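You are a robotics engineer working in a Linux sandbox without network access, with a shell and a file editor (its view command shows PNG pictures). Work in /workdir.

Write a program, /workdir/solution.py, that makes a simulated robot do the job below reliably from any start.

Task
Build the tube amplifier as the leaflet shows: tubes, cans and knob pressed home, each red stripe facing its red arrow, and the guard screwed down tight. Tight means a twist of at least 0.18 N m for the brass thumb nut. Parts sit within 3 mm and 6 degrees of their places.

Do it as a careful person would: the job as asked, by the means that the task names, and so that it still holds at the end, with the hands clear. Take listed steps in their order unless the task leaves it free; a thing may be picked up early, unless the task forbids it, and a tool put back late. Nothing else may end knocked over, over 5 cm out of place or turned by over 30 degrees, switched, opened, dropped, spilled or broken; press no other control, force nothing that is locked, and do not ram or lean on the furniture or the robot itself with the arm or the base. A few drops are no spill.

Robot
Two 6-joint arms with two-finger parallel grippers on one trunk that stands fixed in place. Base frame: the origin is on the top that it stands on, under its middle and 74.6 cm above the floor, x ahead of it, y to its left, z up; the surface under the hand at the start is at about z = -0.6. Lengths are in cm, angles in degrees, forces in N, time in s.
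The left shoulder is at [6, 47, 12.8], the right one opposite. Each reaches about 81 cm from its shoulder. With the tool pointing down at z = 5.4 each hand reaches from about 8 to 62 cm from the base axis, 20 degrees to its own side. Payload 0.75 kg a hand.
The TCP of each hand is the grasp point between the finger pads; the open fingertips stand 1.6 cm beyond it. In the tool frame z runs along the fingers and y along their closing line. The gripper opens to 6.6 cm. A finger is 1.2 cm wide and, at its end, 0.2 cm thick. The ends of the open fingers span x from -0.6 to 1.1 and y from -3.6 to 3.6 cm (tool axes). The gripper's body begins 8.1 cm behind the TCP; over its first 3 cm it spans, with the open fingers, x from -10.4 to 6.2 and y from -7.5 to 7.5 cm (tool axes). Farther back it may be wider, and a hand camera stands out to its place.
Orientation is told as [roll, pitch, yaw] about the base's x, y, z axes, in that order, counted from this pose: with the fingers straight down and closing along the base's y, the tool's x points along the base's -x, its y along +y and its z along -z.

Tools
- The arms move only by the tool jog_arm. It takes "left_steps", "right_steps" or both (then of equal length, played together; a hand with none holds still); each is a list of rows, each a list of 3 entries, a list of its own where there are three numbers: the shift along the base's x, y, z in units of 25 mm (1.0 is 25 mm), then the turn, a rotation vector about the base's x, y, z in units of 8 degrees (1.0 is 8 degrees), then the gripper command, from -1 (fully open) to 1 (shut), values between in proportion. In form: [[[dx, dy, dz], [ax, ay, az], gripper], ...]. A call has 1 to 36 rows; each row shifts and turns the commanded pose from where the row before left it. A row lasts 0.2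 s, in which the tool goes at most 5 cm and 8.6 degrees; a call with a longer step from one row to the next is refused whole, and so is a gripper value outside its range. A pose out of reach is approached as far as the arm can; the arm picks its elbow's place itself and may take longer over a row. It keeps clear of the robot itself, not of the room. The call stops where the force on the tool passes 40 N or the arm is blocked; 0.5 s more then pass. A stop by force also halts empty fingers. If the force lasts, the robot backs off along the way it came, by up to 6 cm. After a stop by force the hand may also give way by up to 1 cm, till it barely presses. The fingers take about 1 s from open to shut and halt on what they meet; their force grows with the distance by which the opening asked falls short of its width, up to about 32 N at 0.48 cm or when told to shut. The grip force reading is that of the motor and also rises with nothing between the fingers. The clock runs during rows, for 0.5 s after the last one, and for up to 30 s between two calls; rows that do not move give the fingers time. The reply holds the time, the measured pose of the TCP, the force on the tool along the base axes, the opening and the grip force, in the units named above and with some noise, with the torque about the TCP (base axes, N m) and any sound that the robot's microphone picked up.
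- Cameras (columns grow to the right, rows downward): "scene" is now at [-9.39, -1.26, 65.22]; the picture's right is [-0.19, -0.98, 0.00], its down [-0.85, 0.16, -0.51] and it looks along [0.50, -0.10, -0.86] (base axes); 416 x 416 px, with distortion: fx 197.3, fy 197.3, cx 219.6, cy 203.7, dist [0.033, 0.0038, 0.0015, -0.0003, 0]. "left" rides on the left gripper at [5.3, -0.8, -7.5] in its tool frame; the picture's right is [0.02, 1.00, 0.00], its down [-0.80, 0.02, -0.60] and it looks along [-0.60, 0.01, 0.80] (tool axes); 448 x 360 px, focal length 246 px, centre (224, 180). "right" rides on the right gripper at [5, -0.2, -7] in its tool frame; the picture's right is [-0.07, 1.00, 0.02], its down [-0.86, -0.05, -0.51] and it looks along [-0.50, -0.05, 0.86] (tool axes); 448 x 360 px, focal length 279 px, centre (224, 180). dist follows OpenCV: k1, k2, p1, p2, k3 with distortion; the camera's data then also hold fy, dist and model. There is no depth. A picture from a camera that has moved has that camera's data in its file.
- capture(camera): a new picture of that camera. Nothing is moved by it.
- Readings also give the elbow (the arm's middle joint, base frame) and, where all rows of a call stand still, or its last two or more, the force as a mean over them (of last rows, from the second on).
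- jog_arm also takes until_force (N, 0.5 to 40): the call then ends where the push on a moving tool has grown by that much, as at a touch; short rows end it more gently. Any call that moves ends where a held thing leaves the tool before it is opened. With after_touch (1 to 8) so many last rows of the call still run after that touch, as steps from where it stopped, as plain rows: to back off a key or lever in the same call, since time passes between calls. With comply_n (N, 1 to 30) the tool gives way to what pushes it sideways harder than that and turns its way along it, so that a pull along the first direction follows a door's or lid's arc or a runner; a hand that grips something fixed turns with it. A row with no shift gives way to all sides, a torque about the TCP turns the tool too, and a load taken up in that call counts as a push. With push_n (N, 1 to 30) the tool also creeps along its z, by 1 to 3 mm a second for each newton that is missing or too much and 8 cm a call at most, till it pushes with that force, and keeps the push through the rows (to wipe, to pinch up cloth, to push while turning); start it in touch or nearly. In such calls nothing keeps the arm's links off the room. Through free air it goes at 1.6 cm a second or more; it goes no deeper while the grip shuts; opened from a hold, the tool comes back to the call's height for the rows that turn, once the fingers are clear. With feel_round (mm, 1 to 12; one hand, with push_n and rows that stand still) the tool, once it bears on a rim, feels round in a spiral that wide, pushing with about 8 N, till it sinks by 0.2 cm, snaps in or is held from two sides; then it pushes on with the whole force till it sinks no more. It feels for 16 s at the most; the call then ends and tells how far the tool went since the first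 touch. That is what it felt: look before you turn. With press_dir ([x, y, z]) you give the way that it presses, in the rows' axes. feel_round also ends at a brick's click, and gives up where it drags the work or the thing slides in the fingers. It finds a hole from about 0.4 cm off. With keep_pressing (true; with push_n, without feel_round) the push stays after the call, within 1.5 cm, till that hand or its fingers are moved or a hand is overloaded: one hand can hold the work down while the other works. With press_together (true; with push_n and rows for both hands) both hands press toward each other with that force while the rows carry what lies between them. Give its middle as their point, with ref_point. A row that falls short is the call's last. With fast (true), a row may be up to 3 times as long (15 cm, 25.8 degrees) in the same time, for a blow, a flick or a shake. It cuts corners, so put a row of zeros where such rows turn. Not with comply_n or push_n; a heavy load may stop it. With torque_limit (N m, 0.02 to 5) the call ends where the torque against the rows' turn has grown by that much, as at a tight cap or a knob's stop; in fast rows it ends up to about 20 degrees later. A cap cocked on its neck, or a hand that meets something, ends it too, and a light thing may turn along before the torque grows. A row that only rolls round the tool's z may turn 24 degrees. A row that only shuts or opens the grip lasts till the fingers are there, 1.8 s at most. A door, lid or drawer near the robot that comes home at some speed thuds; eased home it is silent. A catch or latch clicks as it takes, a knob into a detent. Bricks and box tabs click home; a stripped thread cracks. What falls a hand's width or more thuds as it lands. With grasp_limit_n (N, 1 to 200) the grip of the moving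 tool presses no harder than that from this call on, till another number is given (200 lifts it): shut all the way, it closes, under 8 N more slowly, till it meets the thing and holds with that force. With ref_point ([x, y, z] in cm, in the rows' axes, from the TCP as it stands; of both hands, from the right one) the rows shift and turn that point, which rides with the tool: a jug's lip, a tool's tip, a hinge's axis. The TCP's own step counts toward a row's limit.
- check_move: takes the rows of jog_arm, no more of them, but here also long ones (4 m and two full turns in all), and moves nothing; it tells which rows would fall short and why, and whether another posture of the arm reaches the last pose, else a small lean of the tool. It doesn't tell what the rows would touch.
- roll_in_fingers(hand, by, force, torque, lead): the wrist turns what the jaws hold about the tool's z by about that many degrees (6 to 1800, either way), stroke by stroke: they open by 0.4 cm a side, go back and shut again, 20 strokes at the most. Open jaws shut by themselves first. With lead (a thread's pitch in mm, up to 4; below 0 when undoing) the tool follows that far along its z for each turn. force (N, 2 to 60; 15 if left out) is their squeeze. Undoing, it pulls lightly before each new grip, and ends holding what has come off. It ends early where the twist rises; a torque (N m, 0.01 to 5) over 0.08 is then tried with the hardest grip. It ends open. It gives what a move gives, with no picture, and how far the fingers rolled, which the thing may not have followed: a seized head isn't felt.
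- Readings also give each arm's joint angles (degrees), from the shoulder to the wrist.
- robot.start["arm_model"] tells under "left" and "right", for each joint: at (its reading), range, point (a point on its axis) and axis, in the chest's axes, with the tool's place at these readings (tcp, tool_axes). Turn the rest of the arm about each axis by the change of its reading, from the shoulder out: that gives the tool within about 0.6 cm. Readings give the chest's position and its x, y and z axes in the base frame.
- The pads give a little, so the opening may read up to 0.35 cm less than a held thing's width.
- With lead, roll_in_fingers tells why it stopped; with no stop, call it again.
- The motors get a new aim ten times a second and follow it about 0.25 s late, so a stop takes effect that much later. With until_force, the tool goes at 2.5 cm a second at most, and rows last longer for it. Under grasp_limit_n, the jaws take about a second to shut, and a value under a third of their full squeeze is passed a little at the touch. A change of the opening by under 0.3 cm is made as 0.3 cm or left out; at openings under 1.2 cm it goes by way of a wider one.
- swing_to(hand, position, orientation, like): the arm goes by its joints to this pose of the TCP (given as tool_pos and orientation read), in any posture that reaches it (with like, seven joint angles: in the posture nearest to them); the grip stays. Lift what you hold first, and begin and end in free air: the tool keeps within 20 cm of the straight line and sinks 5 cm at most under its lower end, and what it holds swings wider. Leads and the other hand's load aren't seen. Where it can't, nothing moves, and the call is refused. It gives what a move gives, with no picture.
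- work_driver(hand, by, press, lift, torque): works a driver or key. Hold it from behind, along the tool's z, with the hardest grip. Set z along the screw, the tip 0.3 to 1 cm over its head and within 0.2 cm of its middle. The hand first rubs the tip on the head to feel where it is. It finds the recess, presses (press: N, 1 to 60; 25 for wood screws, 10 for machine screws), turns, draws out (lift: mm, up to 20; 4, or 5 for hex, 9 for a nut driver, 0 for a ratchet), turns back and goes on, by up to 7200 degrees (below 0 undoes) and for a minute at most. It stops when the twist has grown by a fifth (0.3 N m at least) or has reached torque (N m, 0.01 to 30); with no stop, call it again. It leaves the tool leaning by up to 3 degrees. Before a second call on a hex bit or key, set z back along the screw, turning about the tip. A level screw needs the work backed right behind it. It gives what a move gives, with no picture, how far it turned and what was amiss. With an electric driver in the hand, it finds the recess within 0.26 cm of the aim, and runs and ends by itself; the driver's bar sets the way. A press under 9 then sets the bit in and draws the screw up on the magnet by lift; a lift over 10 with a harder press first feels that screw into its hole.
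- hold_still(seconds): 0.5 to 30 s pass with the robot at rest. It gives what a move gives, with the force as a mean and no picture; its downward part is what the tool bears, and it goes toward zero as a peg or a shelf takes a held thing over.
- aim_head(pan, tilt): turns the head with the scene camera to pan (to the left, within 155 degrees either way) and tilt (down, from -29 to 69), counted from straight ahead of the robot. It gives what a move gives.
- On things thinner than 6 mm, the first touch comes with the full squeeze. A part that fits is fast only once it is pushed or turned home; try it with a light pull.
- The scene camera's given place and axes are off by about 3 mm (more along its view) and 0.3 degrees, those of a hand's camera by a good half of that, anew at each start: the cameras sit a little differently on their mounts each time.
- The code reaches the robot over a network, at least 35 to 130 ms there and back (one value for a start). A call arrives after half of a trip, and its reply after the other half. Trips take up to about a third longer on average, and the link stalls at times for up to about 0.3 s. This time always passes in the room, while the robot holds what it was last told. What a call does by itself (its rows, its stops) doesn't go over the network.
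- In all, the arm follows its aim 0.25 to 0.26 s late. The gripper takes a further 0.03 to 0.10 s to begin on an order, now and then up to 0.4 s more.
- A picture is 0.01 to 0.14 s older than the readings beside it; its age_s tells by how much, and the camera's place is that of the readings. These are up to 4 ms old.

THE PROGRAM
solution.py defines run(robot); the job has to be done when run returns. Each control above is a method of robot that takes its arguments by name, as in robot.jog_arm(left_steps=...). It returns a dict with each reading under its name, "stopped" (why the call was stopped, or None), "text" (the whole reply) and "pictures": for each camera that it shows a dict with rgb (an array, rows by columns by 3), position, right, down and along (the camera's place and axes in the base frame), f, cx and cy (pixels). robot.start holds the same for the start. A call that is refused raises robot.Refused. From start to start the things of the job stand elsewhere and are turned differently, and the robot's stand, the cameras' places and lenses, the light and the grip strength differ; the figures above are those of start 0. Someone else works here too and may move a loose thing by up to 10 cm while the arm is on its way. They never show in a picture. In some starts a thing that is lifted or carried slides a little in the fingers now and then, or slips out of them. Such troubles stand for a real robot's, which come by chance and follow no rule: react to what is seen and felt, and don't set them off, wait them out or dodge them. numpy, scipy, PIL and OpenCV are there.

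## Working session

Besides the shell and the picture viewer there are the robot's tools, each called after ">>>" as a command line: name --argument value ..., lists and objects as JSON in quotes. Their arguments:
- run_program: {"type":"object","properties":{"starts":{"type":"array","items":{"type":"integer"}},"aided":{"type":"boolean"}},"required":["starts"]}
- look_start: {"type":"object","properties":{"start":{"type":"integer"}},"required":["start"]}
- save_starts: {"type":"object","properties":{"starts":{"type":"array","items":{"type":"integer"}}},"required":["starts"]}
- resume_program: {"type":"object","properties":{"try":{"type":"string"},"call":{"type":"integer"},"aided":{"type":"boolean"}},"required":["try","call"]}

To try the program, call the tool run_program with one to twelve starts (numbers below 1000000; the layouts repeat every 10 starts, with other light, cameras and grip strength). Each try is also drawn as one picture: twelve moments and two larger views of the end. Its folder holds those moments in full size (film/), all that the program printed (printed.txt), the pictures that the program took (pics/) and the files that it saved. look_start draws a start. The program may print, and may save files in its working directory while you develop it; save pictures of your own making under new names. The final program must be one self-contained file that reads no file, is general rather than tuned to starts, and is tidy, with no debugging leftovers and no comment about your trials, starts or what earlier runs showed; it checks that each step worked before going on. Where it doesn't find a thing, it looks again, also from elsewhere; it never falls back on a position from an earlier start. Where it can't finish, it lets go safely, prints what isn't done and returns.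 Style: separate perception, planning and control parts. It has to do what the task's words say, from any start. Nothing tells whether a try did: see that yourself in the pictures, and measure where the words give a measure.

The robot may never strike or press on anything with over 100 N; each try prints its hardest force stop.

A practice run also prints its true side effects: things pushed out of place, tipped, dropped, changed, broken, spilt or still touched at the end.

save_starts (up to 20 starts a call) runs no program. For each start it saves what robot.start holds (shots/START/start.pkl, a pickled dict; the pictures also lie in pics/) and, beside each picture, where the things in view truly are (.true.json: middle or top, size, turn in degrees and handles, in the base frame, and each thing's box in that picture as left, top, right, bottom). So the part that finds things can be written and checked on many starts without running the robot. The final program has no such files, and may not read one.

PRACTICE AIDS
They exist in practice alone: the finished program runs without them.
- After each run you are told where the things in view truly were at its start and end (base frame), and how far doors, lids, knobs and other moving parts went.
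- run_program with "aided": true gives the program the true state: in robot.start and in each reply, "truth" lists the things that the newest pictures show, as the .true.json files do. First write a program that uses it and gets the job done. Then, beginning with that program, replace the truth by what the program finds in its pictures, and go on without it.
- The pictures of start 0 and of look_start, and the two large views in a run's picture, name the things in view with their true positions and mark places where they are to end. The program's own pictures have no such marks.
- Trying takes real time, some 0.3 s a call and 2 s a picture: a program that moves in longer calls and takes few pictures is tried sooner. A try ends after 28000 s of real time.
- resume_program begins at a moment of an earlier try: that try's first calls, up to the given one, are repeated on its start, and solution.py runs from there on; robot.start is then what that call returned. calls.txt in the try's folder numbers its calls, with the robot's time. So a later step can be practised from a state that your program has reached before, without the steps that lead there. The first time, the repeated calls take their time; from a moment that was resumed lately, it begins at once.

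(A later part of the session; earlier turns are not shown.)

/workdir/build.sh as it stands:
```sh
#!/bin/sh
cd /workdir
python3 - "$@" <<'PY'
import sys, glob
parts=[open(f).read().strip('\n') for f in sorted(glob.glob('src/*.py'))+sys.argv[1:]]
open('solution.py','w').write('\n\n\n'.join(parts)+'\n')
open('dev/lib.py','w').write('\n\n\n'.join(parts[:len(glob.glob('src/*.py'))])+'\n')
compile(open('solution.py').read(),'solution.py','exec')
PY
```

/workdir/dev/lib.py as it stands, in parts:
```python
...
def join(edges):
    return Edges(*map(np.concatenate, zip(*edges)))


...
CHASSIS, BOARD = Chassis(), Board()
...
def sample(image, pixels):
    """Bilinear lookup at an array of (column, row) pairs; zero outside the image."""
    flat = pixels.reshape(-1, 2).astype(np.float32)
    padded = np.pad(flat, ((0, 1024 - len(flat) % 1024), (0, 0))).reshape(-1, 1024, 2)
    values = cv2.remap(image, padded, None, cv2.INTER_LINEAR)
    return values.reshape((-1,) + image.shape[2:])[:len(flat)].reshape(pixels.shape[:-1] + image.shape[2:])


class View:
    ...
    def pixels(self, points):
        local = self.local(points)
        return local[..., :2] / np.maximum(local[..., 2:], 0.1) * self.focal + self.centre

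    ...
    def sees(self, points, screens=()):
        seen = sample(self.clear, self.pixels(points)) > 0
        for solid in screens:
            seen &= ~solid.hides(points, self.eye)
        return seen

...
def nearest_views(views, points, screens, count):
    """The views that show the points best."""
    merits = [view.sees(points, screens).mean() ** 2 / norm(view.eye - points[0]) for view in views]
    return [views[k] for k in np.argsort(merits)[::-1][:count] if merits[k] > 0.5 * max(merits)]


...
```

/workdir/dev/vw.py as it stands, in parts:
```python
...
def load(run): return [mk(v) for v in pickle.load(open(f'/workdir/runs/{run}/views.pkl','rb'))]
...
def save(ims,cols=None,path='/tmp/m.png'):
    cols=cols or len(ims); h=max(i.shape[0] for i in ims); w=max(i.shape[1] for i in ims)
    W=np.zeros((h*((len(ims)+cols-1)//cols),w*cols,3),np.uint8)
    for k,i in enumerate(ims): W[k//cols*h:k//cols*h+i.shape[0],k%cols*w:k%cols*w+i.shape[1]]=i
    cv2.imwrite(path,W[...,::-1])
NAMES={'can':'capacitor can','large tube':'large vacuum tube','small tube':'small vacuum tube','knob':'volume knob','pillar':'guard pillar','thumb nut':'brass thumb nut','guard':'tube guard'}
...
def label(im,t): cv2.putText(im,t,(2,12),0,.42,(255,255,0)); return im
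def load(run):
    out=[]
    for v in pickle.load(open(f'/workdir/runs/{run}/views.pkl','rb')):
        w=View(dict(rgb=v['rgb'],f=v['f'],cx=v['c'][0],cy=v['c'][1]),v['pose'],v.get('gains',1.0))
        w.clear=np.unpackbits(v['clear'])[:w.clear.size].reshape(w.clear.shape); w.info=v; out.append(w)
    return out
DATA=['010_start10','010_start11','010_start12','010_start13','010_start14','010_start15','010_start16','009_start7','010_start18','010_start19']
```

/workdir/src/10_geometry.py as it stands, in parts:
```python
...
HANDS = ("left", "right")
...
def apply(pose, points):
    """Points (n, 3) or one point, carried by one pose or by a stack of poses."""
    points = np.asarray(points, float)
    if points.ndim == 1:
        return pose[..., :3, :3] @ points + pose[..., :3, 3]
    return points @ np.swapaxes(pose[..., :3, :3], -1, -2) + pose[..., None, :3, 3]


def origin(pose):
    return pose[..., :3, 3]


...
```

```bash
cd /workdir && cat src/62_rig.py src/70_lookout.py dev/util.py dev/vw.py dev/e7.py; ls dev runs shots 2>/dev/null | head -100
```

```text
class Rig:
    """Both arms, moved clear of the work and of each other."""

    PARKED = np.array([0.0, -25.0, 95.0, 0.0, 100.0, 0.0])

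    def __init__(self, robot):
        self.robot = robot
        self.arms = {hand: Arm(robot, hand) for hand in HANDS}
        self.world = None
        self.unexplored = []

    def other(self, arm):
        return next(other for other in self.arms.values() if other is not arm)

    def space(self, arm):
        other = self.other(arm)
        solids = self.world.obstacles() + self.unexplored + arm_solids(other.kinematics, other.q)
        return Space(arm.kinematics, solids, arm.opening)

    def travel(self, arm, goal):
        """Takes an arm to joint angles on a free way."""
        for _ in range(3):
            way = self.space(arm).route(arm.q, goal)
            if way is None:
                break
            if arm.follow(way, rest=3) and np.abs(arm.q - goal).max() < 3:
                return
        raise Setback(f"the {arm.hand} arm found no free way")

    def park(self, arm):
        if np.abs(arm.q - self.PARKED).max() > 3:
            self.travel(arm, self.PARKED)
# ======================================================================================
# Perception in motion: taking the cameras to where they see
# ======================================================================================

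class Lookout:
    """Keeps the world up to date."""

    WORK_MIDDLE, WORK_REACH = (33.0, 0.0), (26.0, 68.0)

    def __init__(self, rig):
        self.rig = rig
        self.world = self.calibration = None
        self.views = []

    def overview(self, pan=0.0, tilt=56.0):
        self.rig.robot.aim_head(pan=pan, tilt=tilt)
        picture = self.rig.robot.capture(camera="scene")["pictures"]["scene"]
        return View(picture, camera_pose(picture))

    def find_work(self):
        """Finds the chassis with the head's camera and calibrates both arms on it."""
        rig = self.rig
        rig.unexplored = [box([-100, -150, -10], [150, 150, 13]), box([58, -150, 0], [150, 150, 31])]
        for pan, tilt in ((0, 56), (15, 50), (-15, 62)):
            scene = self.overview(pan, tilt)
            for chassis in rough_poses(scene, CHASSIS, 0.96, [40, 0, 5.5], (20, 45), 10)[:3]:
                board = rough_poses(scene, BOARD, 0.96, origin(chassis) - 5 * Z, (18, 18), 4)[0]
                self.world = rig.world = World(0.96, chassis, board)
                self.calibration = Calibration(rig.arms, self.world)
                arms = sorted(rig.arms.values(), key=lambda arm: norm(arm.kinematics.shoulder - origin(chassis)))
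                if all(self.calibrate(arm) for arm in arms):
                    return
        raise Setback("the chassis was not found")

    def calibrate(self, arm, wanted=6):
        """Looks at the chassis from postures that differ widely. False if it does not show."""
        world = self.world
        q, _ = self.rig.space(arm).viewpoints(arm.mount, origin(world.chassis) + Z, [22, 29, 36], [5, 25, 40, 52])
        q = q[(np.abs(q[:, 3]) < 85) & (np.abs(q[:, 5]) < 140)]
        postures = [q[np.argmin(effort(q - np.median(q, 0)))]]
        while len(postures) < wanted + 3:
            postures.append(q[np.argmax(np.min([effort(q - other) for other in postures], 0))])
        greys, misses = [], 0
        while len(greys) < wanted and misses < (4 if greys else 2):
            choice = np.argmin(effort(np.array(postures[:wanted - len(greys) if greys else 1]) - arm.q))
            self.rig.travel(arm, postures.pop(choice))
            view = arm.look()
            fit = find_chassis_near(view, world.scale, world.chassis)
            if fit.support < 0.65 or fit.count < 100:
                misses += 1
                continue
            self.calibration.add(arm, arm.motors, view, CHASSIS, fit)
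            self.calibration.solve()
            greys.append(np.median(sample(view.rgb, view.pixels(apply(fit.pose, world.scale * CHASSIS.GREY_SPOTS))), 0))
        if greys:
            arm.colour_gains = np.median(np.mean(greys, 1, keepdims=True) / np.maximum(greys, 1), 0).clip(0.85, 1.15)
        self.rig.park(arm)
        return len(greys) >= wanted - 1

    def sweep(self, arm, points, needs, rng):
        """Takes pictures till each point has been seen as often as it needs, or no posture helps."""
        space, lens = self.rig.space(arm), arm.look()
        own = points[norm(points - arm.kinematics.shoulder) < 62]
        q = np.concatenate([rng.permutation(space.viewpoints(arm.mount, target * [1, 1, 0] + 3 * Z, [27, 31],
                                                             [rng.uniform(8, 30)])[0])[:40]
                            for target in rng.permutation(own)[:40]])
        cameras = arm.camera(q)
        rays = points - origin(cameras)[:, None]
        worth = (sample(lens.clear, lens.pixels(apply(lens.pose @ inverse(cameras), points)))
                 * np.clip((48 - norm(rays)) / 10, 0, 1) * np.clip(-5 * unit(rays)[..., 2] - 3, 0, 1))
        for solid in self.world.screens()[:2] + STAND:
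            worth *= [~solid.hides(points, eye) for eye in origin(cameras)]
        shots = []
        while (gains := np.minimum(worth, needs) @ needs).max() > 18:
            best = np.argmax(gains / (1.0 + effort(q - arm.q)))
            self.rig.travel(arm, q[best])
            shots.append((arm, arm.motors, arm.look()))
            needs -= np.minimum(worth[best], needs)
            worth[norm(origin(cameras) - origin(cameras[best])) < 8] *= 0.3
        return shots

    def survey(self):
        """Takes pictures of the whole work top, and refines the calibration on the board."""
        world = self.world
        points = free_spots(world, self.WORK_MIDDLE, self.WORK_REACH, spacing=4.0)
        points = np.concatenate([points + 1.5 * Z, points[::2] + PILLAR.length * Z])
        needs = np.where(world.placed(BOARD.levels(), world.board)[1].distance(points * [1, 1, 0]) < 12, 2.0, 0.7)
        rng = np.random.default_rng(len(self.calibration.sightings))
        shots = []
        for arm in self.rig.arms.values():
            own = (points[:, 1] * arm.kinematics.side < 4)
            shots += self.sweep(arm, points[own], needs[own], rng)
            self.rig.park(arm)
        self.views = [view for _, _, view in shots]
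        board, screens = fit_board(world, self.views).pose, world.screens()
        for arm, motors, view in shots:
            for shape, pose, hiding in ((BOARD, board, screens), (CHASSIS, world.chassis, screens[6:])):
                if len(visible_edges(shape, world.scale, pose, view, hiding).points) > 40:
                    fit = fit_shape(shape, world.scale, pose, [view], [0.5] * 6, (8, 6, 4, 3, 2), hiding)
                    if fit.support > 0.7:
                        self.calibration.add(arm, motors, view, shape, fit)
        self.calibration.solve()
        for arm, motors, view in shots:
            view.pose = arm.camera(motors + arm.kinematics.offset)
import pickle, time, os, traceback
np.set_printoptions(precision=2, suppress=True, linewidth=200)
_LOG = []
def log(*a):
    with open('log.txt', 'a') as f: print(*a, file=f)
class Spy:
    """records the replies of the robot"""
    def __init__(s, robot):
        s._r = robot; s.start = robot.start; s.Refused = robot.Refused; s.truth = {}; s.n = 0; s.clock = 0
        s._note(robot.start)
    def _note(s, r):
        if r.get('truth'): s.truth = r['truth']
        s.clock = r.get('clock', s.clock)
    def __getattr__(s, name):
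        def call(**kw):
            r = getattr(s._r, name)(**kw); s.n += 1; s._note(r)
            known = ('clock', 'left_', 'right_', 'chest', 'head pan', 'taken', 'left joints allow', 'right joints allow')
            extra = [l for l in r['text'].split('\n') if not l.startswith(known)]
            if extra: log('   #', s.n, name, s.clock, extra)
            return r
        return call
def true_things(robot, name): return [t for t in robot.truth if t['name'] == name]
def keep(view, tag, **kw):
    _LOG.append(dict(rgb=view.rgb, pose=view.pose, f=view.focal, c=view.centre + .5, clear=np.packbits(view.clear), tag=tag, **kw)); return len(_LOG) - 1
def flush(): pickle.dump(_LOG, open('views.pkl', 'wb'))
def true_chassis(robot):
    t = true_things(robot, 'amplifier chassis')[0]; s = true_things(robot, 'amplifier project board')[0]['size'][0] / 82
    return shift(t['centre'][0], t['centre'][1], t['foot_top_z'][0] + 5 * s) @ turn('z', t['yaw']), s
HOME = np.array([0, -25, 95, 0, 100, 0.])
TAG = ['']
_look = Arm.look
def _spy_look(self):
    v = _look(self); v.index = keep(v, TAG[0], hand=self.hand, motors=self.motors, tool=self.pose, gains=self.colour_gains, opening=self.opening, clock=self.robot.clock, call=self.robot.n, truth=self.robot.truth); return v
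Arm.look = _spy_look
def repose(rig):
    for v in _LOG:
        if 'hand' in v:
            arm = rig.arms[v['hand']]; q = arm.kinematics.true_angles(v['motors']); v['pose'] = arm.camera(q); v['tool'] = arm.kinematics.tool(q); v['gains'] = arm.colour_gains
def guarded(f):
    def run(robot):
        try: f(Spy(robot))
        except Exception: log(traceback.format_exc()); print(traceback.format_exc()[-200:])
        flush()
    return run
import pickle,cv2,numpy as np
from lib import *
np.set_printoptions(precision=2, suppress=True, linewidth=200)
def mk(v):
    w=View(dict(rgb=v['rgb'],f=v['f'],cx=v['c'][0],cy=v['c'][1]),v['pose'])
    if 'clear' in v: w.clear=np.unpackbits(v['clear'])[:w.clear.size].reshape(w.clear.shape)
    w.info=v
    return w
def load(run): return [mk(v) for v in pickle.load(open(f'/workdir/runs/{run}/views.pkl','rb'))]
def rect(view,o,u,v,ur,vr,ppc=20,gain=1,step=1):
    a=np.arange(ur[0],ur[1],1/ppc); b=np.arange(vr[0],vr[1],1/ppc)
    P=o+a[None,:,None]*u+b[:,None,None]*v
    im=cv2.remap(view.rgb,view.pixels(P).astype(np.float32),None,cv2.INTER_CUBIC)
    im=(255*(im/255.)**(1/gain)).astype(np.uint8).copy()
    ov=im.copy()
    for x in np.arange(np.ceil(ur[0]),ur[1],step):
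        c=int(round((x-ur[0])*ppc)); cv2.line(ov,(c,0),(c,im.shape[0]),(255,255,0) if x==0 else (0,255,255),1)
    for y in np.arange(np.ceil(vr[0]),vr[1],step):
        c=int(round((y-vr[0])*ppc)); cv2.line(ov,(0,c),(im.shape[1],c),(255,255,0) if y==0 else (0,255,255),1)
    im=cv2.addWeighted(im,.75,ov,.25,0)
    for x in np.arange(np.ceil(ur[0]),ur[1],step):
        if x%2==0 or ppc>30: cv2.putText(im,'%g'%x,(int((x-ur[0])*ppc)-4,10),0,.35,(255,0,0),1)
    for y in np.arange(np.ceil(vr[0]),vr[1],step):
        if y%2==0 or ppc>30: cv2.putText(im,'%g'%y,(0,int((y-vr[0])*ppc)+3),0,.35,(255,0,0),1)
    return im
def save(ims,cols=None,path='/tmp/m.png'):
    cols=cols or len(ims); h=max(i.shape[0] for i in ims); w=max(i.shape[1] for i in ims)
    W=np.zeros((h*((len(ims)+cols-1)//cols),w*cols,3),np.uint8)
    for k,i in enumerate(ims): W[k//cols*h:k//cols*h+i.shape[0],k%cols*w:k%cols*w+i.shape[1]]=i
    cv2.imwrite(path,W[...,::-1])
NAMES={'can':'capacitor can','large tube':'large vacuum tube','small tube':'small vacuum tube','knob':'volume knob','pillar':'guard pillar','thumb nut':'brass thumb nut','guard':'tube guard'}
def balanced(V):
    s=V[-1].info['scale']; G={}
    for h in HANDS:
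        t=[np.median(sample(v.image,v.pixels(apply(v.info['fit'],patch(np.linspace(-3,3,7),[4.5,5.2,6],6.3,())*s))),0)[:3] for v in V if v.info['tag']=='cal' and v.info['hand']==h]
        t=np.array(t); G[h]=np.median(t.mean(1,keepdims=True)/t,0)
    out=[]
    for v in V:
        w=View(dict(rgb=v.rgb,f=v.focal,cx=v.centre[0]+.5,cy=v.centre[1]+.5),v.pose,G.get(v.info.get('hand'),1.0)); w.clear=v.clear; w.info=v.info; out.append(w)
    return out
def draw(view,kind,scale,pose,screens=(),r=5,size=240,im=None):
    c=apply(pose,origin(kind.solids()[0].pose)*scale); px=view.pixels(c); k=size/2/(view.focal*r/view.local(c)[2])
    M=np.array([[k,0,size/2-k*px[0]],[0,k,size/2-k*px[1]]]); im=cv2.warpAffine(view.rgb,M,(size,size),flags=cv2.INTER_CUBIC)
    e=visible_edges(kind,scale,pose,view,screens)
    for p in view.pixels(apply(pose,e.points)): cv2.circle(im,tuple(((M@np.r_[p,1])*16).astype(int).tolist()),12,(255,0,255),-1,cv2.LINE_AA,4)
    return im
def label(im,t): cv2.putText(im,t,(2,12),0,.42,(255,255,0)); return im
def load(run):
    out=[]
    for v in pickle.load(open(f'/workdir/runs/{run}/views.pkl','rb')):
        w=View(dict(rgb=v['rgb'],f=v['f'],cx=v['c'][0],cy=v['c'][1]),v['pose'],v.get('gains',1.0))
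        w.clear=np.unpackbits(v['clear'])[:w.clear.size].reshape(w.clear.shape); w.info=v; out.append(w)
    return out
DATA=['010_start10','010_start11','010_start12','010_start13','010_start14','010_start15','010_start16','009_start7','010_start18','010_start19']
@guarded
def run(robot):
    rig = Rig(robot); eyes = Lookout(rig)
    for arm in rig.arms.values(): arm.follow([rig.PARKED])
    keep(eyes.overview(), 'scene')
    TAG[0] = 'cal'; eyes.find_work(); W = eyes.world
    log('cal', robot.clock, time.process_time(), W.scale, origin(W.chassis), eyes.calibration.misfit.std(0))
    TAG[0] = 'survey'; eyes.survey(); repose(rig)
    log('survey', len(eyes.views), robot.clock, time.process_time(), W.scale, origin(W.chassis), origin(W.board), eyes.calibration.misfit.std(0), len(eyes.calibration.misfit))
    n = int(os.getcwd().split('start')[1]) % 10
    import json
    truth = json.load(open(f'/workdir/dev/truth{n}.json'))
    rig.unexplored = [box([-100, -100, -20], [100, 100, 4])] + [post(t['centre'][0], t['centre'][1], 2, 0, t['foot_top_z'][1]) for t in truth if t.get('size') and max(t['size']) < 12]
    TAG[0] = 'close'
    for h, sg in (('left', 1), ('right', -1)):
        arm = rig.arms[h]
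        for t in truth:
            if t.get('size') and t['size'][1] < 6 and (t['centre'][1] > 0) == (sg > 0):
                seen = []
                for k in range(2):
                    q, d = rig.space(arm).viewpoints(arm.mount, np.array(t['centre']), [18, 21, 25], [20, 35, 45])
                    if not len(q): log('noview', t); break
                    cost = effort(q - arm.q) + 0.05 * norm(origin(arm.camera(q)) - t['centre']) + (1 - d[:, 2])
                    for e in seen: cost += np.maximum(45 - angle_between(d, e), 0) / 10
                    i = np.argmin(cost); seen.append(d[i]); rig.travel(arm, q[i]); arm.look(); _LOG[-1].update(name=t['name'], centre=t['centre'])
        if h == 'left':
            TAG[0] = 'leaflet'
            q, d = rig.space(arm).viewpoints(arm.mount, apply(W.board, [-17, 27, 22]), [32], [50, 60, 70])
            if len(q): rig.travel(arm, q[np.argmin(effort(q - arm.q) + 5 * d[:, 0] + 3 * abs(arm.camera(q)[:, 2, 0]))]); arm.look()
            TAG[0] = 'close'
        rig.park(arm)
    _LOG[-1].update(chassis=W.chassis, scale=W.scale, board=W.board); _LOG[0]['truth'] = truth
dev:
ba.pkl
ba.py
ba2.py
ba3.py
base.py
cal.py
dump.py
e1.py
e2.py
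e3.py
e4.py
e5.py
e6.py
e7.py
fing.py
fr.py
fr2.py
g1.py
g10.py
g2.py
g3.py
g4.py
g5.py
g6.py
g7.py
g8.py
g9.py
lib.py
mont.py
ortho.py
recal.py
truth0.json
truth1.json
truth2.json
truth3.json
truth4.json
truth5.json
truth6.json
truth7.json
truth8.json
truth9.json
util.py
vw.py

runs:
002_start4
003_start4
004_start6
005_start6
006_start3
006_start4
006_start6
007_start4
007_start6
008_start0
008_start1
008_start2
008_start3
008_start4
008_start5
008_start6
008_start7
008_start8
008_start9
009_start7
010_start10
010_start11
010_start12
010_start13
010_start14
010_start15
010_start16
010_start18
010_start19

shots:
0
1
10
11
12
13
14
15
16
17
18
19
2
3
4
5
6
7
8
9
```

View /workdir/start0/pics/000_scene.png

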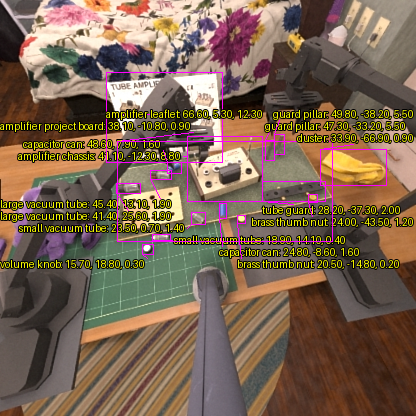

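```bash
cd /workdir/dev && python3 -c "
import json
for n in range(10):
    t=json.load(open(f'truth{n}.json'))
    print(n, '; '.join(f\"{x['name'].split()[0][:3]}{x['name'].split()[-1][:2]} {x['centre'][0]:.0f},{x['centre'][1]:.0f},{x['centre'][2]:.1f} y{x.get('yaw',0):.0f} t{x.get('tilt',0):.0f}\" for x in t if x.get('size') and 'board' not in x['name']))
print(t[0])
"
```

```text
0 ampch 41,-12,8.8 y102 t0; guapi 47,-33,5.5 y-23 t0; guapi 50,-38,5.5 y105 t0; tubgu 28,-37,2.0 y92 t0; lartu 45,13,1.9 y160 t92; lartu 41,26,1.9 y-1 t92; smatu 24,1,1.4 y-48 t90; smatu 19,14,0.4 y175 t90; capca 49,8,1.6 y26 t90; capca 25,-9,1.6 y79 t90; branu 24,-44,1.2 y-147 t0; branu 20,-15,0.2 y-1 t0; volkn 16,19,0.3 y43 t0; ample 67,5,12.3 y-90 t0
1 ampch 37,11,9.0 y156 t0; guapi 41,-14,5.7 y109 t0; guapi 46,-19,5.7 y-167 t0; tubgu 24,-18,2.2 y90 t0; lartu 42,25,2.1 y79 t92; lartu 40,44,2.1 y-29 t92; smatu 14,30,0.6 y51 t90; smatu 24,24,1.6 y-83 t90; capca 38,37,1.8 y-142 t90; capca 16,26,0.7 y139 t90; branu 15,-22,0.3 y-30 t0; branu 31,-20,1.3 y-70 t0; volkn 13,10,0.4 y10 t0; ample 64,24,13.5 y-91 t0
2 ampch 40,6,8.4 y-95 t0; guapi 43,-18,5.3 y75 t0; guapi 41,-22,5.3 y106 t0; tubgu 25,-18,2.1 y86 t0; lartu 44,28,1.9 y-92 t92; lartu 48,37,1.9 y128 t92; smatu 20,18,0.8 y-106 t98; smatu 27,19,1.5 y-173 t90; capca 42,24,1.7 y-29 t90; capca 20,27,0.8 y109 t90; branu 15,0,0.3 y156 t0; branu 26,2,1.3 y43 t0; volkn 22,6,1.4 y-142 t0; ample 68,19,12.7 y-95 t0
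3 ampch 38,17,8.7 y-92 t0; guapi 40,-3,5.5 y65 t0; guapi 44,-11,5.5 y-150 t0; tubgu 23,-8,2.0 y88 t0; lartu 44,54,1.9 y-40 t92; lartu 46,44,1.9 y22 t92; smatu 22,25,1.4 y-79 t90; smatu 17,56,0.5 y149 t90; capca 40,33,1.6 y-24 t90; capca 20,20,1.6 y-100 t90; branu 16,-8,0.2 y134 t0; branu 14,8,0.2 y-42 t0; volkn 16,32,0.3 y-7 t0
4 ampch 40,12,8.4 y-85 t0; guapi 45,-15,5.2 y-15 t0; guapi 44,-22,5.2 y-178 t0; tubgu 26,-17,1.8 y88 t0; lartu 44,31,1.7 y31 t92; lartu 41,47,1.6 y131 t75; smatu 17,20,0.3 y-140 t90; smatu 15,29,0.3 y-14 t90; capca 46,36,1.5 y-68 t90; capca 18,15,0.5 y-1 t90; branu 38,-28,1.0 y-40 t0; branu 32,-20,1.0 y139 t0; volkn 24,10,1.1 y81 t0; ample 66,26,13.0 y-90 t0
5 ampch 41,-9,8.7 y-86 t0; guapi 47,-28,5.4 y-93 t0; guapi 45,-38,5.4 y-92 t0; tubgu 26,-34,1.9 y90 t0; lartu 44,29,1.8 y-81 t92; lartu 48,13,1.8 y85 t92; smatu 19,6,0.8 y-86 t104; smatu 17,-9,0.3 y-76 t90; capca 43,22,1.5 y48 t90; capca 25,-9,1.5 y-101 t90; branu 18,-15,0.1 y-152 t0; branu 35,-41,1.1 y2 t0; volkn 18,3,0.2 y-13 t0; ample 66,12,13.3 y-89 t0
6 ampch 44,19,9.0 y-77 t0; guapi 46,-5,5.8 y-138 t0; guapi 44,-11,5.8 y70 t0; tubgu 24,-8,2.4 y-94 t0; lartu 46,42,2.3 y171 t92; lartu 52,38,2.3 y-28 t92; smatu 23,38,0.8 y-167 t90; smatu 18,57,0.8 y-14 t90; capca 49,50,2.0 y66 t90; capca 23,59,1.0 y112 t90; branu 19,-9,1.6 y-132 t0; branu 24,14,1.6 y-154 t0; volkn 20,37,0.7 y-107 t0; ample 70,30,13.6 y-97 t0
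7 ampch 40,8,8.4 y-88 t0; guapi 46,-18,5.3 y-43 t0; guapi 44,-21,5.3 y165 t0; tubgu 28,-19,2.0 y91 t0; lartu 45,43,1.8 y-6 t94; lartu 37,32,5.0 y45 t0; smatu 12,24,0.5 y2 t90; smatu 21,6,1.0 y-142 t75; capca 44,32,1.6 y-136 t90; capca 19,10,0.7 y-129 t90; branu 18,-23,0.3 y5 t0; branu 21,-5,0.3 y-40 t0; volkn 22,42,0.9 y-41 t28; ample 68,25,12.7 y-91 t0
8 ampch 42,6,8.8 y104 t0; guapi 48,-17,5.6 y-92 t0; guapi 46,-24,5.6 y92 t0; tubgu 28,-24,2.2 y93 t0; lartu 40,28,2.1 y159 t92; lartu 43,37,2.1 y171 t92; smatu 24,16,1.6 y-112 t90; smatu 19,21,1.1 y-32 t106; capca 35,23,3.8 y-25 t0; capca 17,34,0.8 y-110 t90; branu 40,-18,1.3 y167 t0; branu 33,-34,1.3 y33 t0; volkn 15,26,0.5 y-108 t0; ample 67,17,12.7 y-89 t0
9 ampch 39,-3,8.7 y-91 t0; guapi 44,-22,5.6 y106 t0; guapi 39,-29,5.6 y22 t0; tubgu 24,-26,2.4 y62 t0; lartu 37,11,2.2 y-99 t92; lartu 40,25,2.2 y173 t92; smatu 23,7,1.8 y-15 t90; smatu 17,6,0.9 y-78 t90; capca 43,17,2.0 y149 t90; capca 18,25,1.1 y-165 t90; branu 27,-32,1.6 y9 t0; branu 13,-30,0.6 y105 t0; volkn 16,15,0.7 y-159 t0; ample 64,13,12.6 y-95 t0
{'name': 'amplifier chassis', 'centre': [39.0, -3.4, 8.7], 'size': [23.9, 16.1, 15.8], 'yaw': -91.0, 'tilt': 0, 'foot_top_z': [0.8, 16.6], 'box': [170, 198, 226, 239]}
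```

```bash
cd /workdir && ./build.sh && cd dev && cat > h1.py <<'E'
from vw import *
import sys
V=load(DATA[int(sys.argv[1])])
S=[v for v in V if v.info['tag']=='survey']
print(len(S))
save([label(v.rgb.copy(),f"{k} {v.info['hand']}") for k,v in enumerate(S)][:16],4)
E
python3 h1.py 3
```

```text
17
```

View /tmp/m.png

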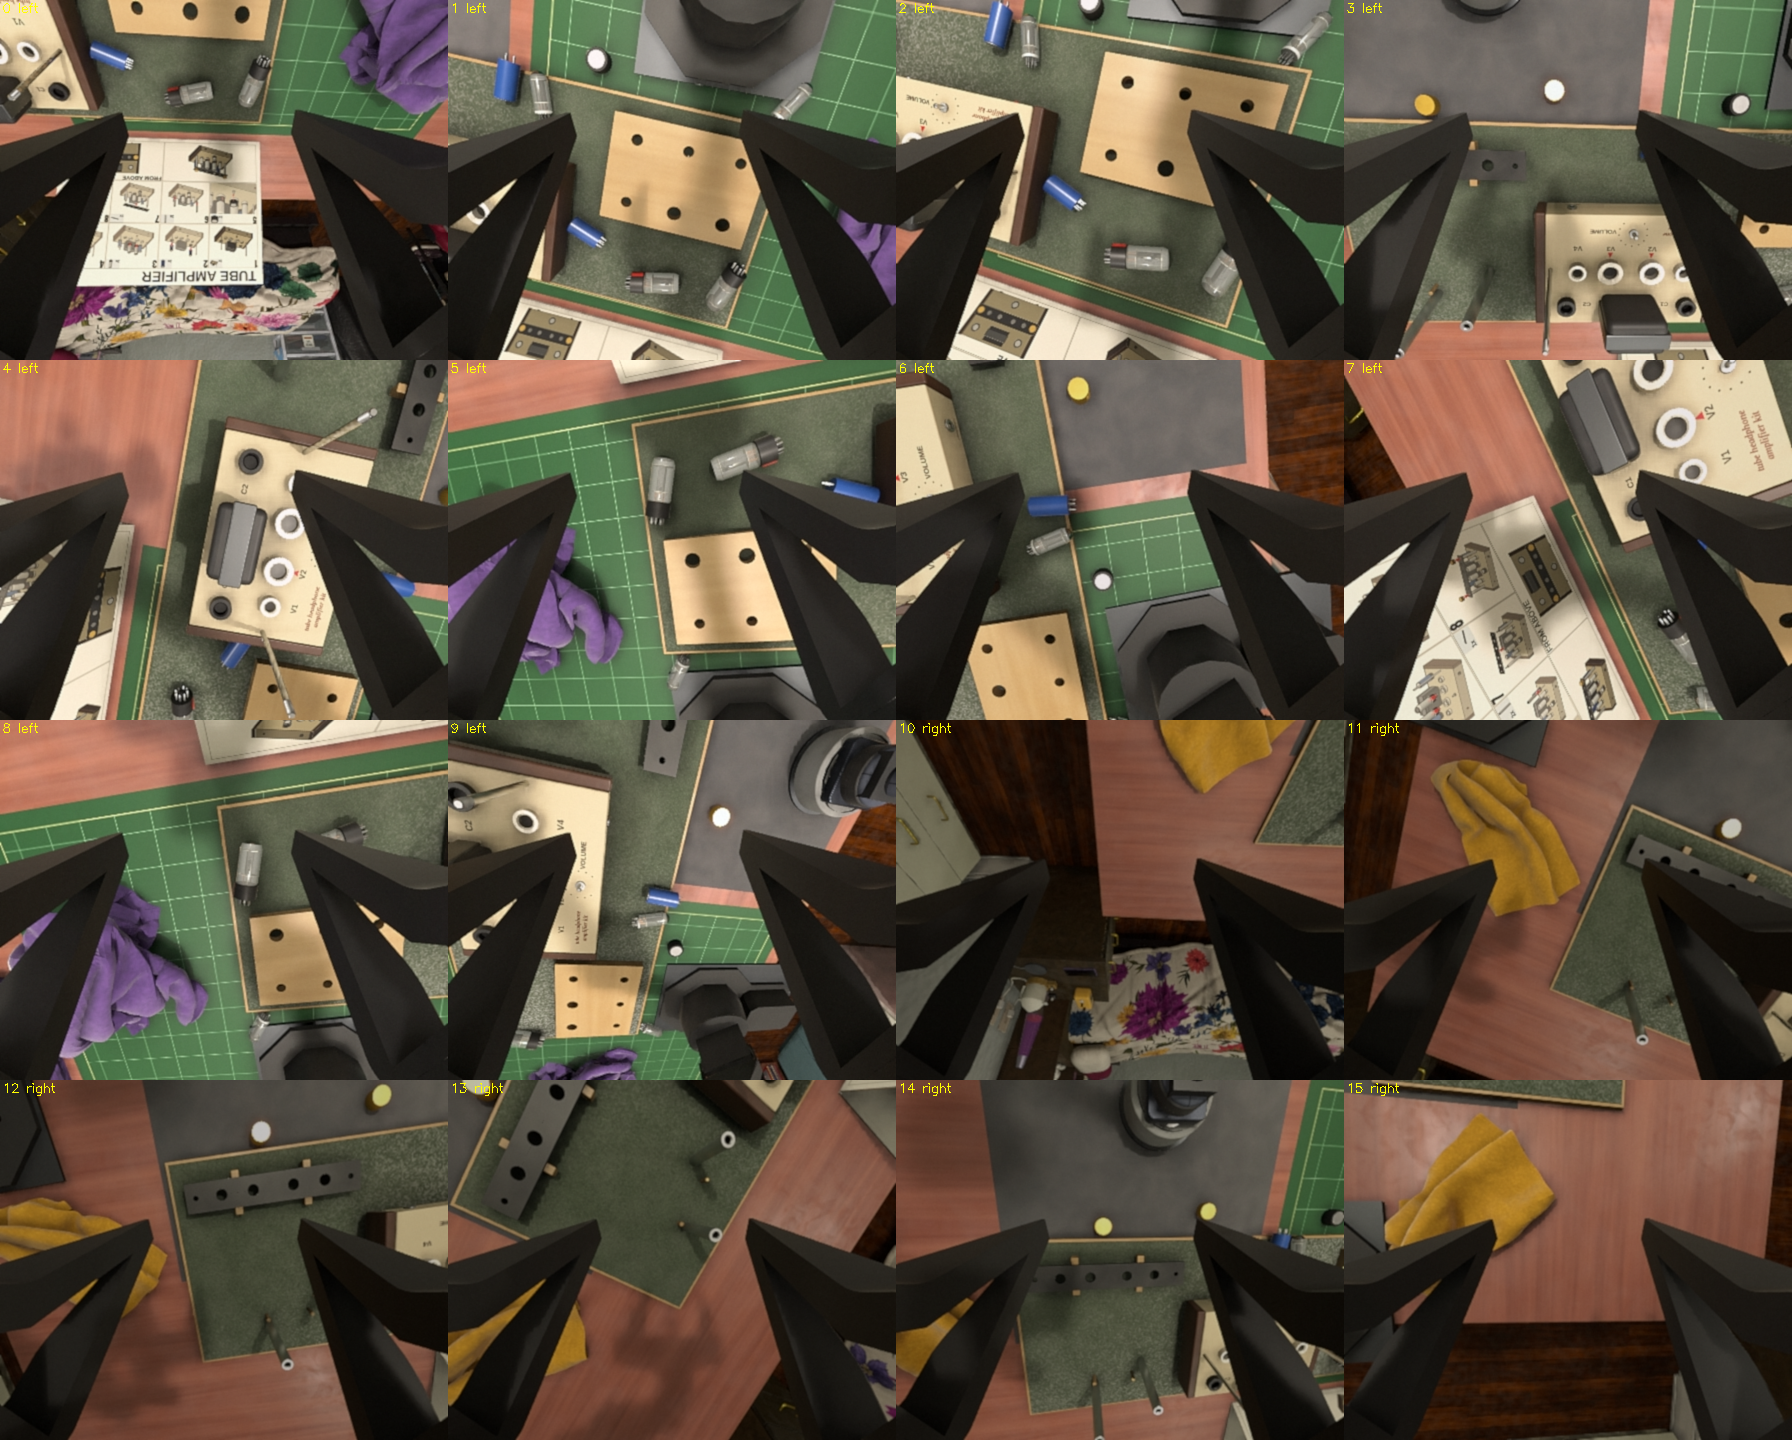

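```bash
cd /workdir/dev && cat > h2.py <<'E'
from vw import *
import sys
name=sys.argv[1]; R=float(sys.argv[2]); ims=[]
for run in DATA:
    V=load(run); T=V[0].info['truth']; W=V[-1].info
    ch=[t for t in T if t['name']=='amplifier chassis'][0]
    off=np.r_[origin(W['chassis'])[:2]-ch['centre'][:2], W['board'][2,3]-ch['foot_top_z'][0]]
    G={}
    for h in HANDS:
        c=[np.median(sample(v.rgb,v.pixels(apply(W['chassis'],W['scale']*CHASSIS.PATCHES[:24,:3]))[v.sees(apply(W['chassis'],W['scale']*CHASSIS.PATCHES[:24,:3]))]),0) for v in V if v.info['tag']=='cal' and v.info['hand']==h]
        g=[v.info['gains'] for v in V if v.info.get('hand')==h][-1]
        c=np.median(c,0)*g; G[h]=g*190/c.mean()
        if name=='small tube': print(run,h,c,g)
    for t in T:
        if t['name']==NAMES[name]:
            p=np.array(t['centre'])+off
            S=[v for v in V if v.info['tag']=='survey']
            vs=nearest_views(S,p+2*np.array([0*X,X,-X,Y,-Y]),[],3)
            for k in range(3):
                if k<len(vs):
                    v=vs[k]; a=np.arange(-R,R,2*R/130); P=p+a[None,:,None]*X-a[:,None,None]*Y
                    im=cv2.remap(v.rgb,v.pixels(P).astype(np.float32),None,cv2.INTER_CUBIC)
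                    ims.append(np.clip(im*G[v.info['hand']],0,255).astype(np.uint8))
                else: ims.append(np.zeros((130,130,3),np.uint8))
save(ims,12)
E
python3 h2.py "small tube" 5
```

```text
010_start10 left [226.24 213.98 175.48] [1.02 0.94 1.03]
010_start10 right [227.4  214.46 181.67] [0.97 1.02 1.01]
010_start11 left [221.13 221.84 194.01] [0.93 0.99 1.09]
010_start11 right [217.88 209.07 183.05] [0.9  1.01 1.12]
010_start12 left [248.88 246.02 210.64] [0.98 0.98 1.04]
010_start12 right [216.5  206.7  176.32] [1.   0.92 1.08]
010_start13 left [225.31 216.9  187.06] [0.95 0.99 1.06]
010_start13 right [171.43 157.87 134.41] [0.95 0.97 1.09]
010_start14 left [211.56 196.57 165.58] [0.99 1.   1.01]
010_start14 right [237.66 220.93 184.05] [1.03 1.   0.98]
010_start15 left [219.49 207.24 175.14] [0.95 0.95 1.04]
010_start15 right [242.97 228.73 187.12] [1.02 1.01 0.97]
010_start16 left [232.63 219.85 186.96] [0.96 0.95 1.1 ]
010_start16 right [204.35 197.68 171.78] [0.95 0.96 1.1 ]
009_start7 left [254.23 243.71 204.52] [1.   0.98 1.03]
009_start7 right [231.13 221.94 193.04] [0.97 1.01 1.02]
010_start18 left [238.77 230.64 202.87] [0.95 1.02 1.03]
010_start18 right [259.51 245.61 215.  ] [1.03 0.97 1.  ]
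010_start19 left [242.58 231.89 210.96] [1.05 0.94 0.97]
010_start19 right [239.87 220.93 204.49] [0.99 0.95 1.06]
```

View /tmp/m.png

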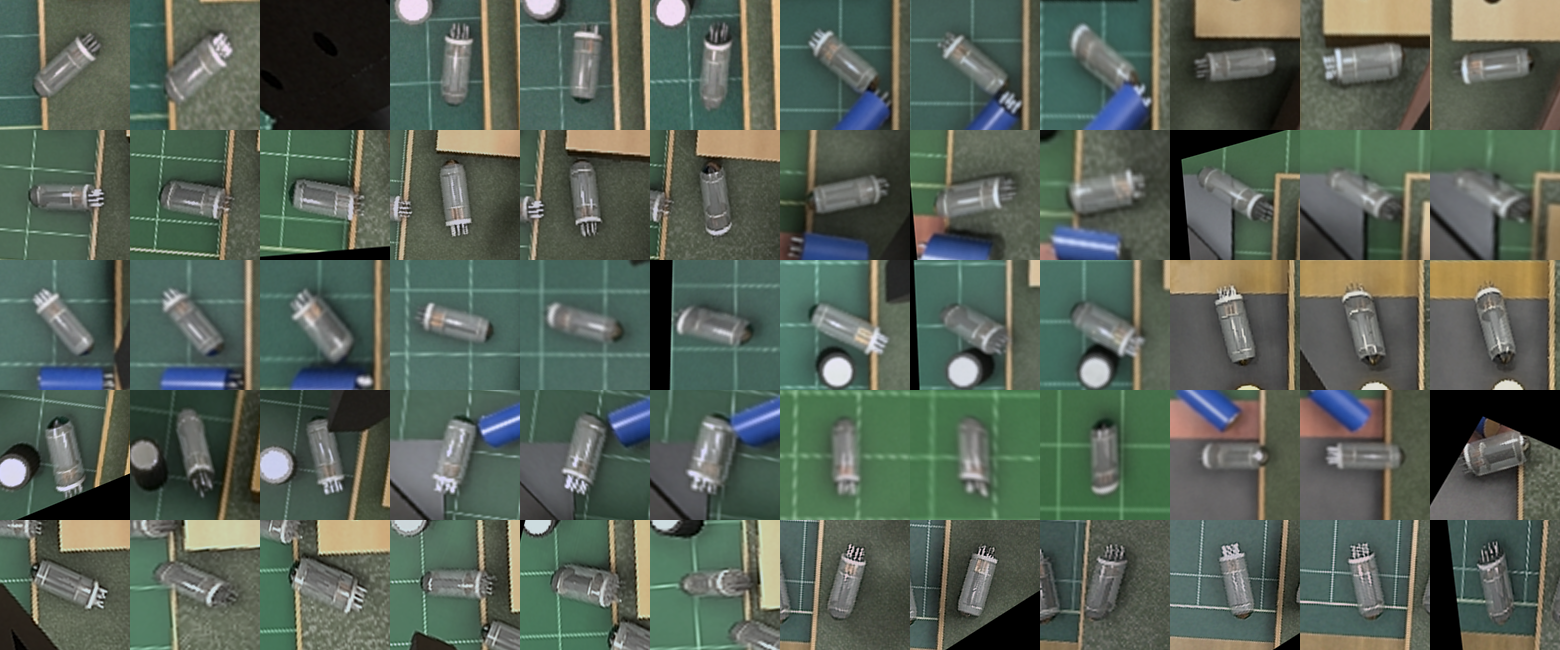

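```bash
cd /workdir/dev && python3 h2.py "large tube" 6 && cp /tmp/m.png /tmp/m1.png && python3 h2.py "thumb nut" 3.5 && python3 -c "
import cv2,numpy as np
a=cv2.imread('/tmp/m1.png');b=cv2.imread('/tmp/m.png');cv2.imwrite('/tmp/m.png',np.vstack([a,b]))"
```

```text
(no output)
```

View /tmp/m.png

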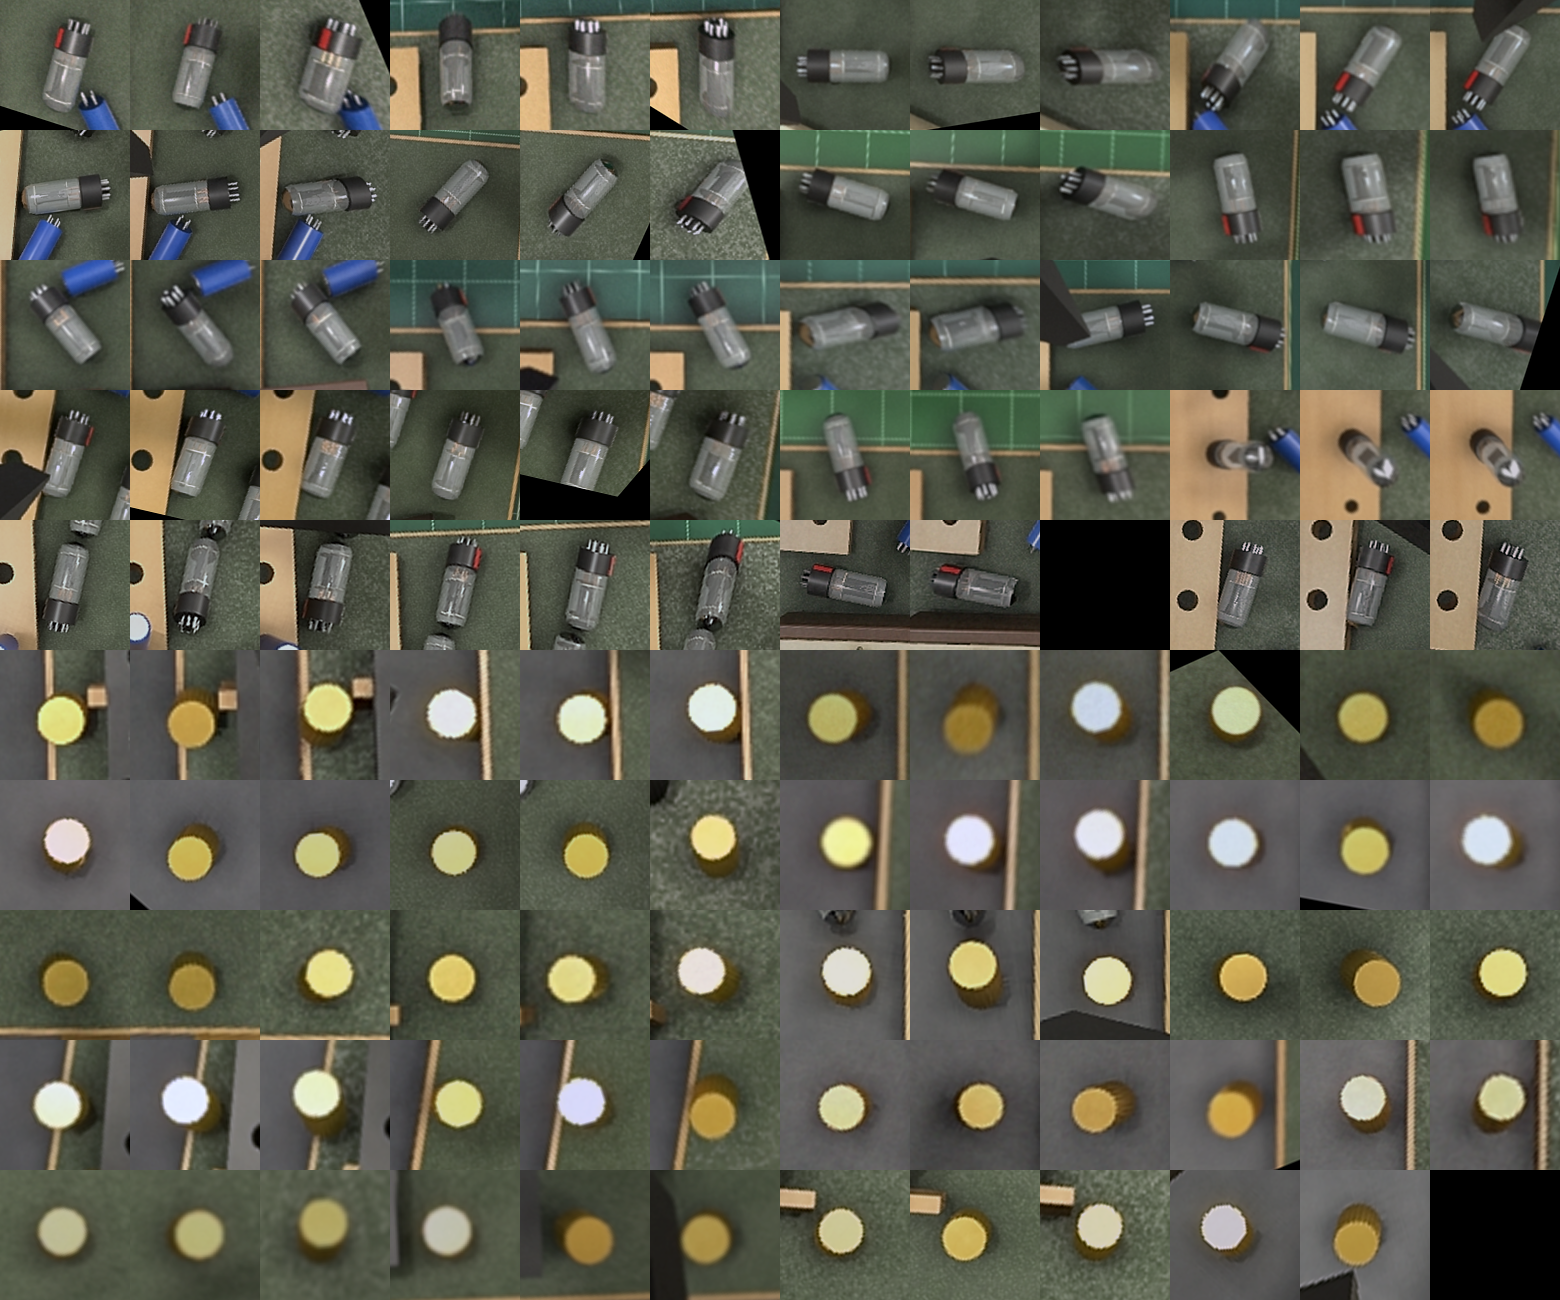

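```bash
cd /workdir/dev && python3 h2.py "can" 5 && cp /tmp/m.png /tmp/m1.png && python3 h2.py "knob" 3.5 && cp /tmp/m.png /tmp/m2.png && python3 h2.py "guard" 13 && python3 -c "
import cv2,numpy as np
a=cv2.imread('/tmp/m1.png');b=cv2.imread('/tmp/m2.png');c=cv2.imread('/tmp/m.png');cv2.imwrite('/tmp/m.png',np.vstack([a[260:],b,c]))"
```

```text
(no output)
```

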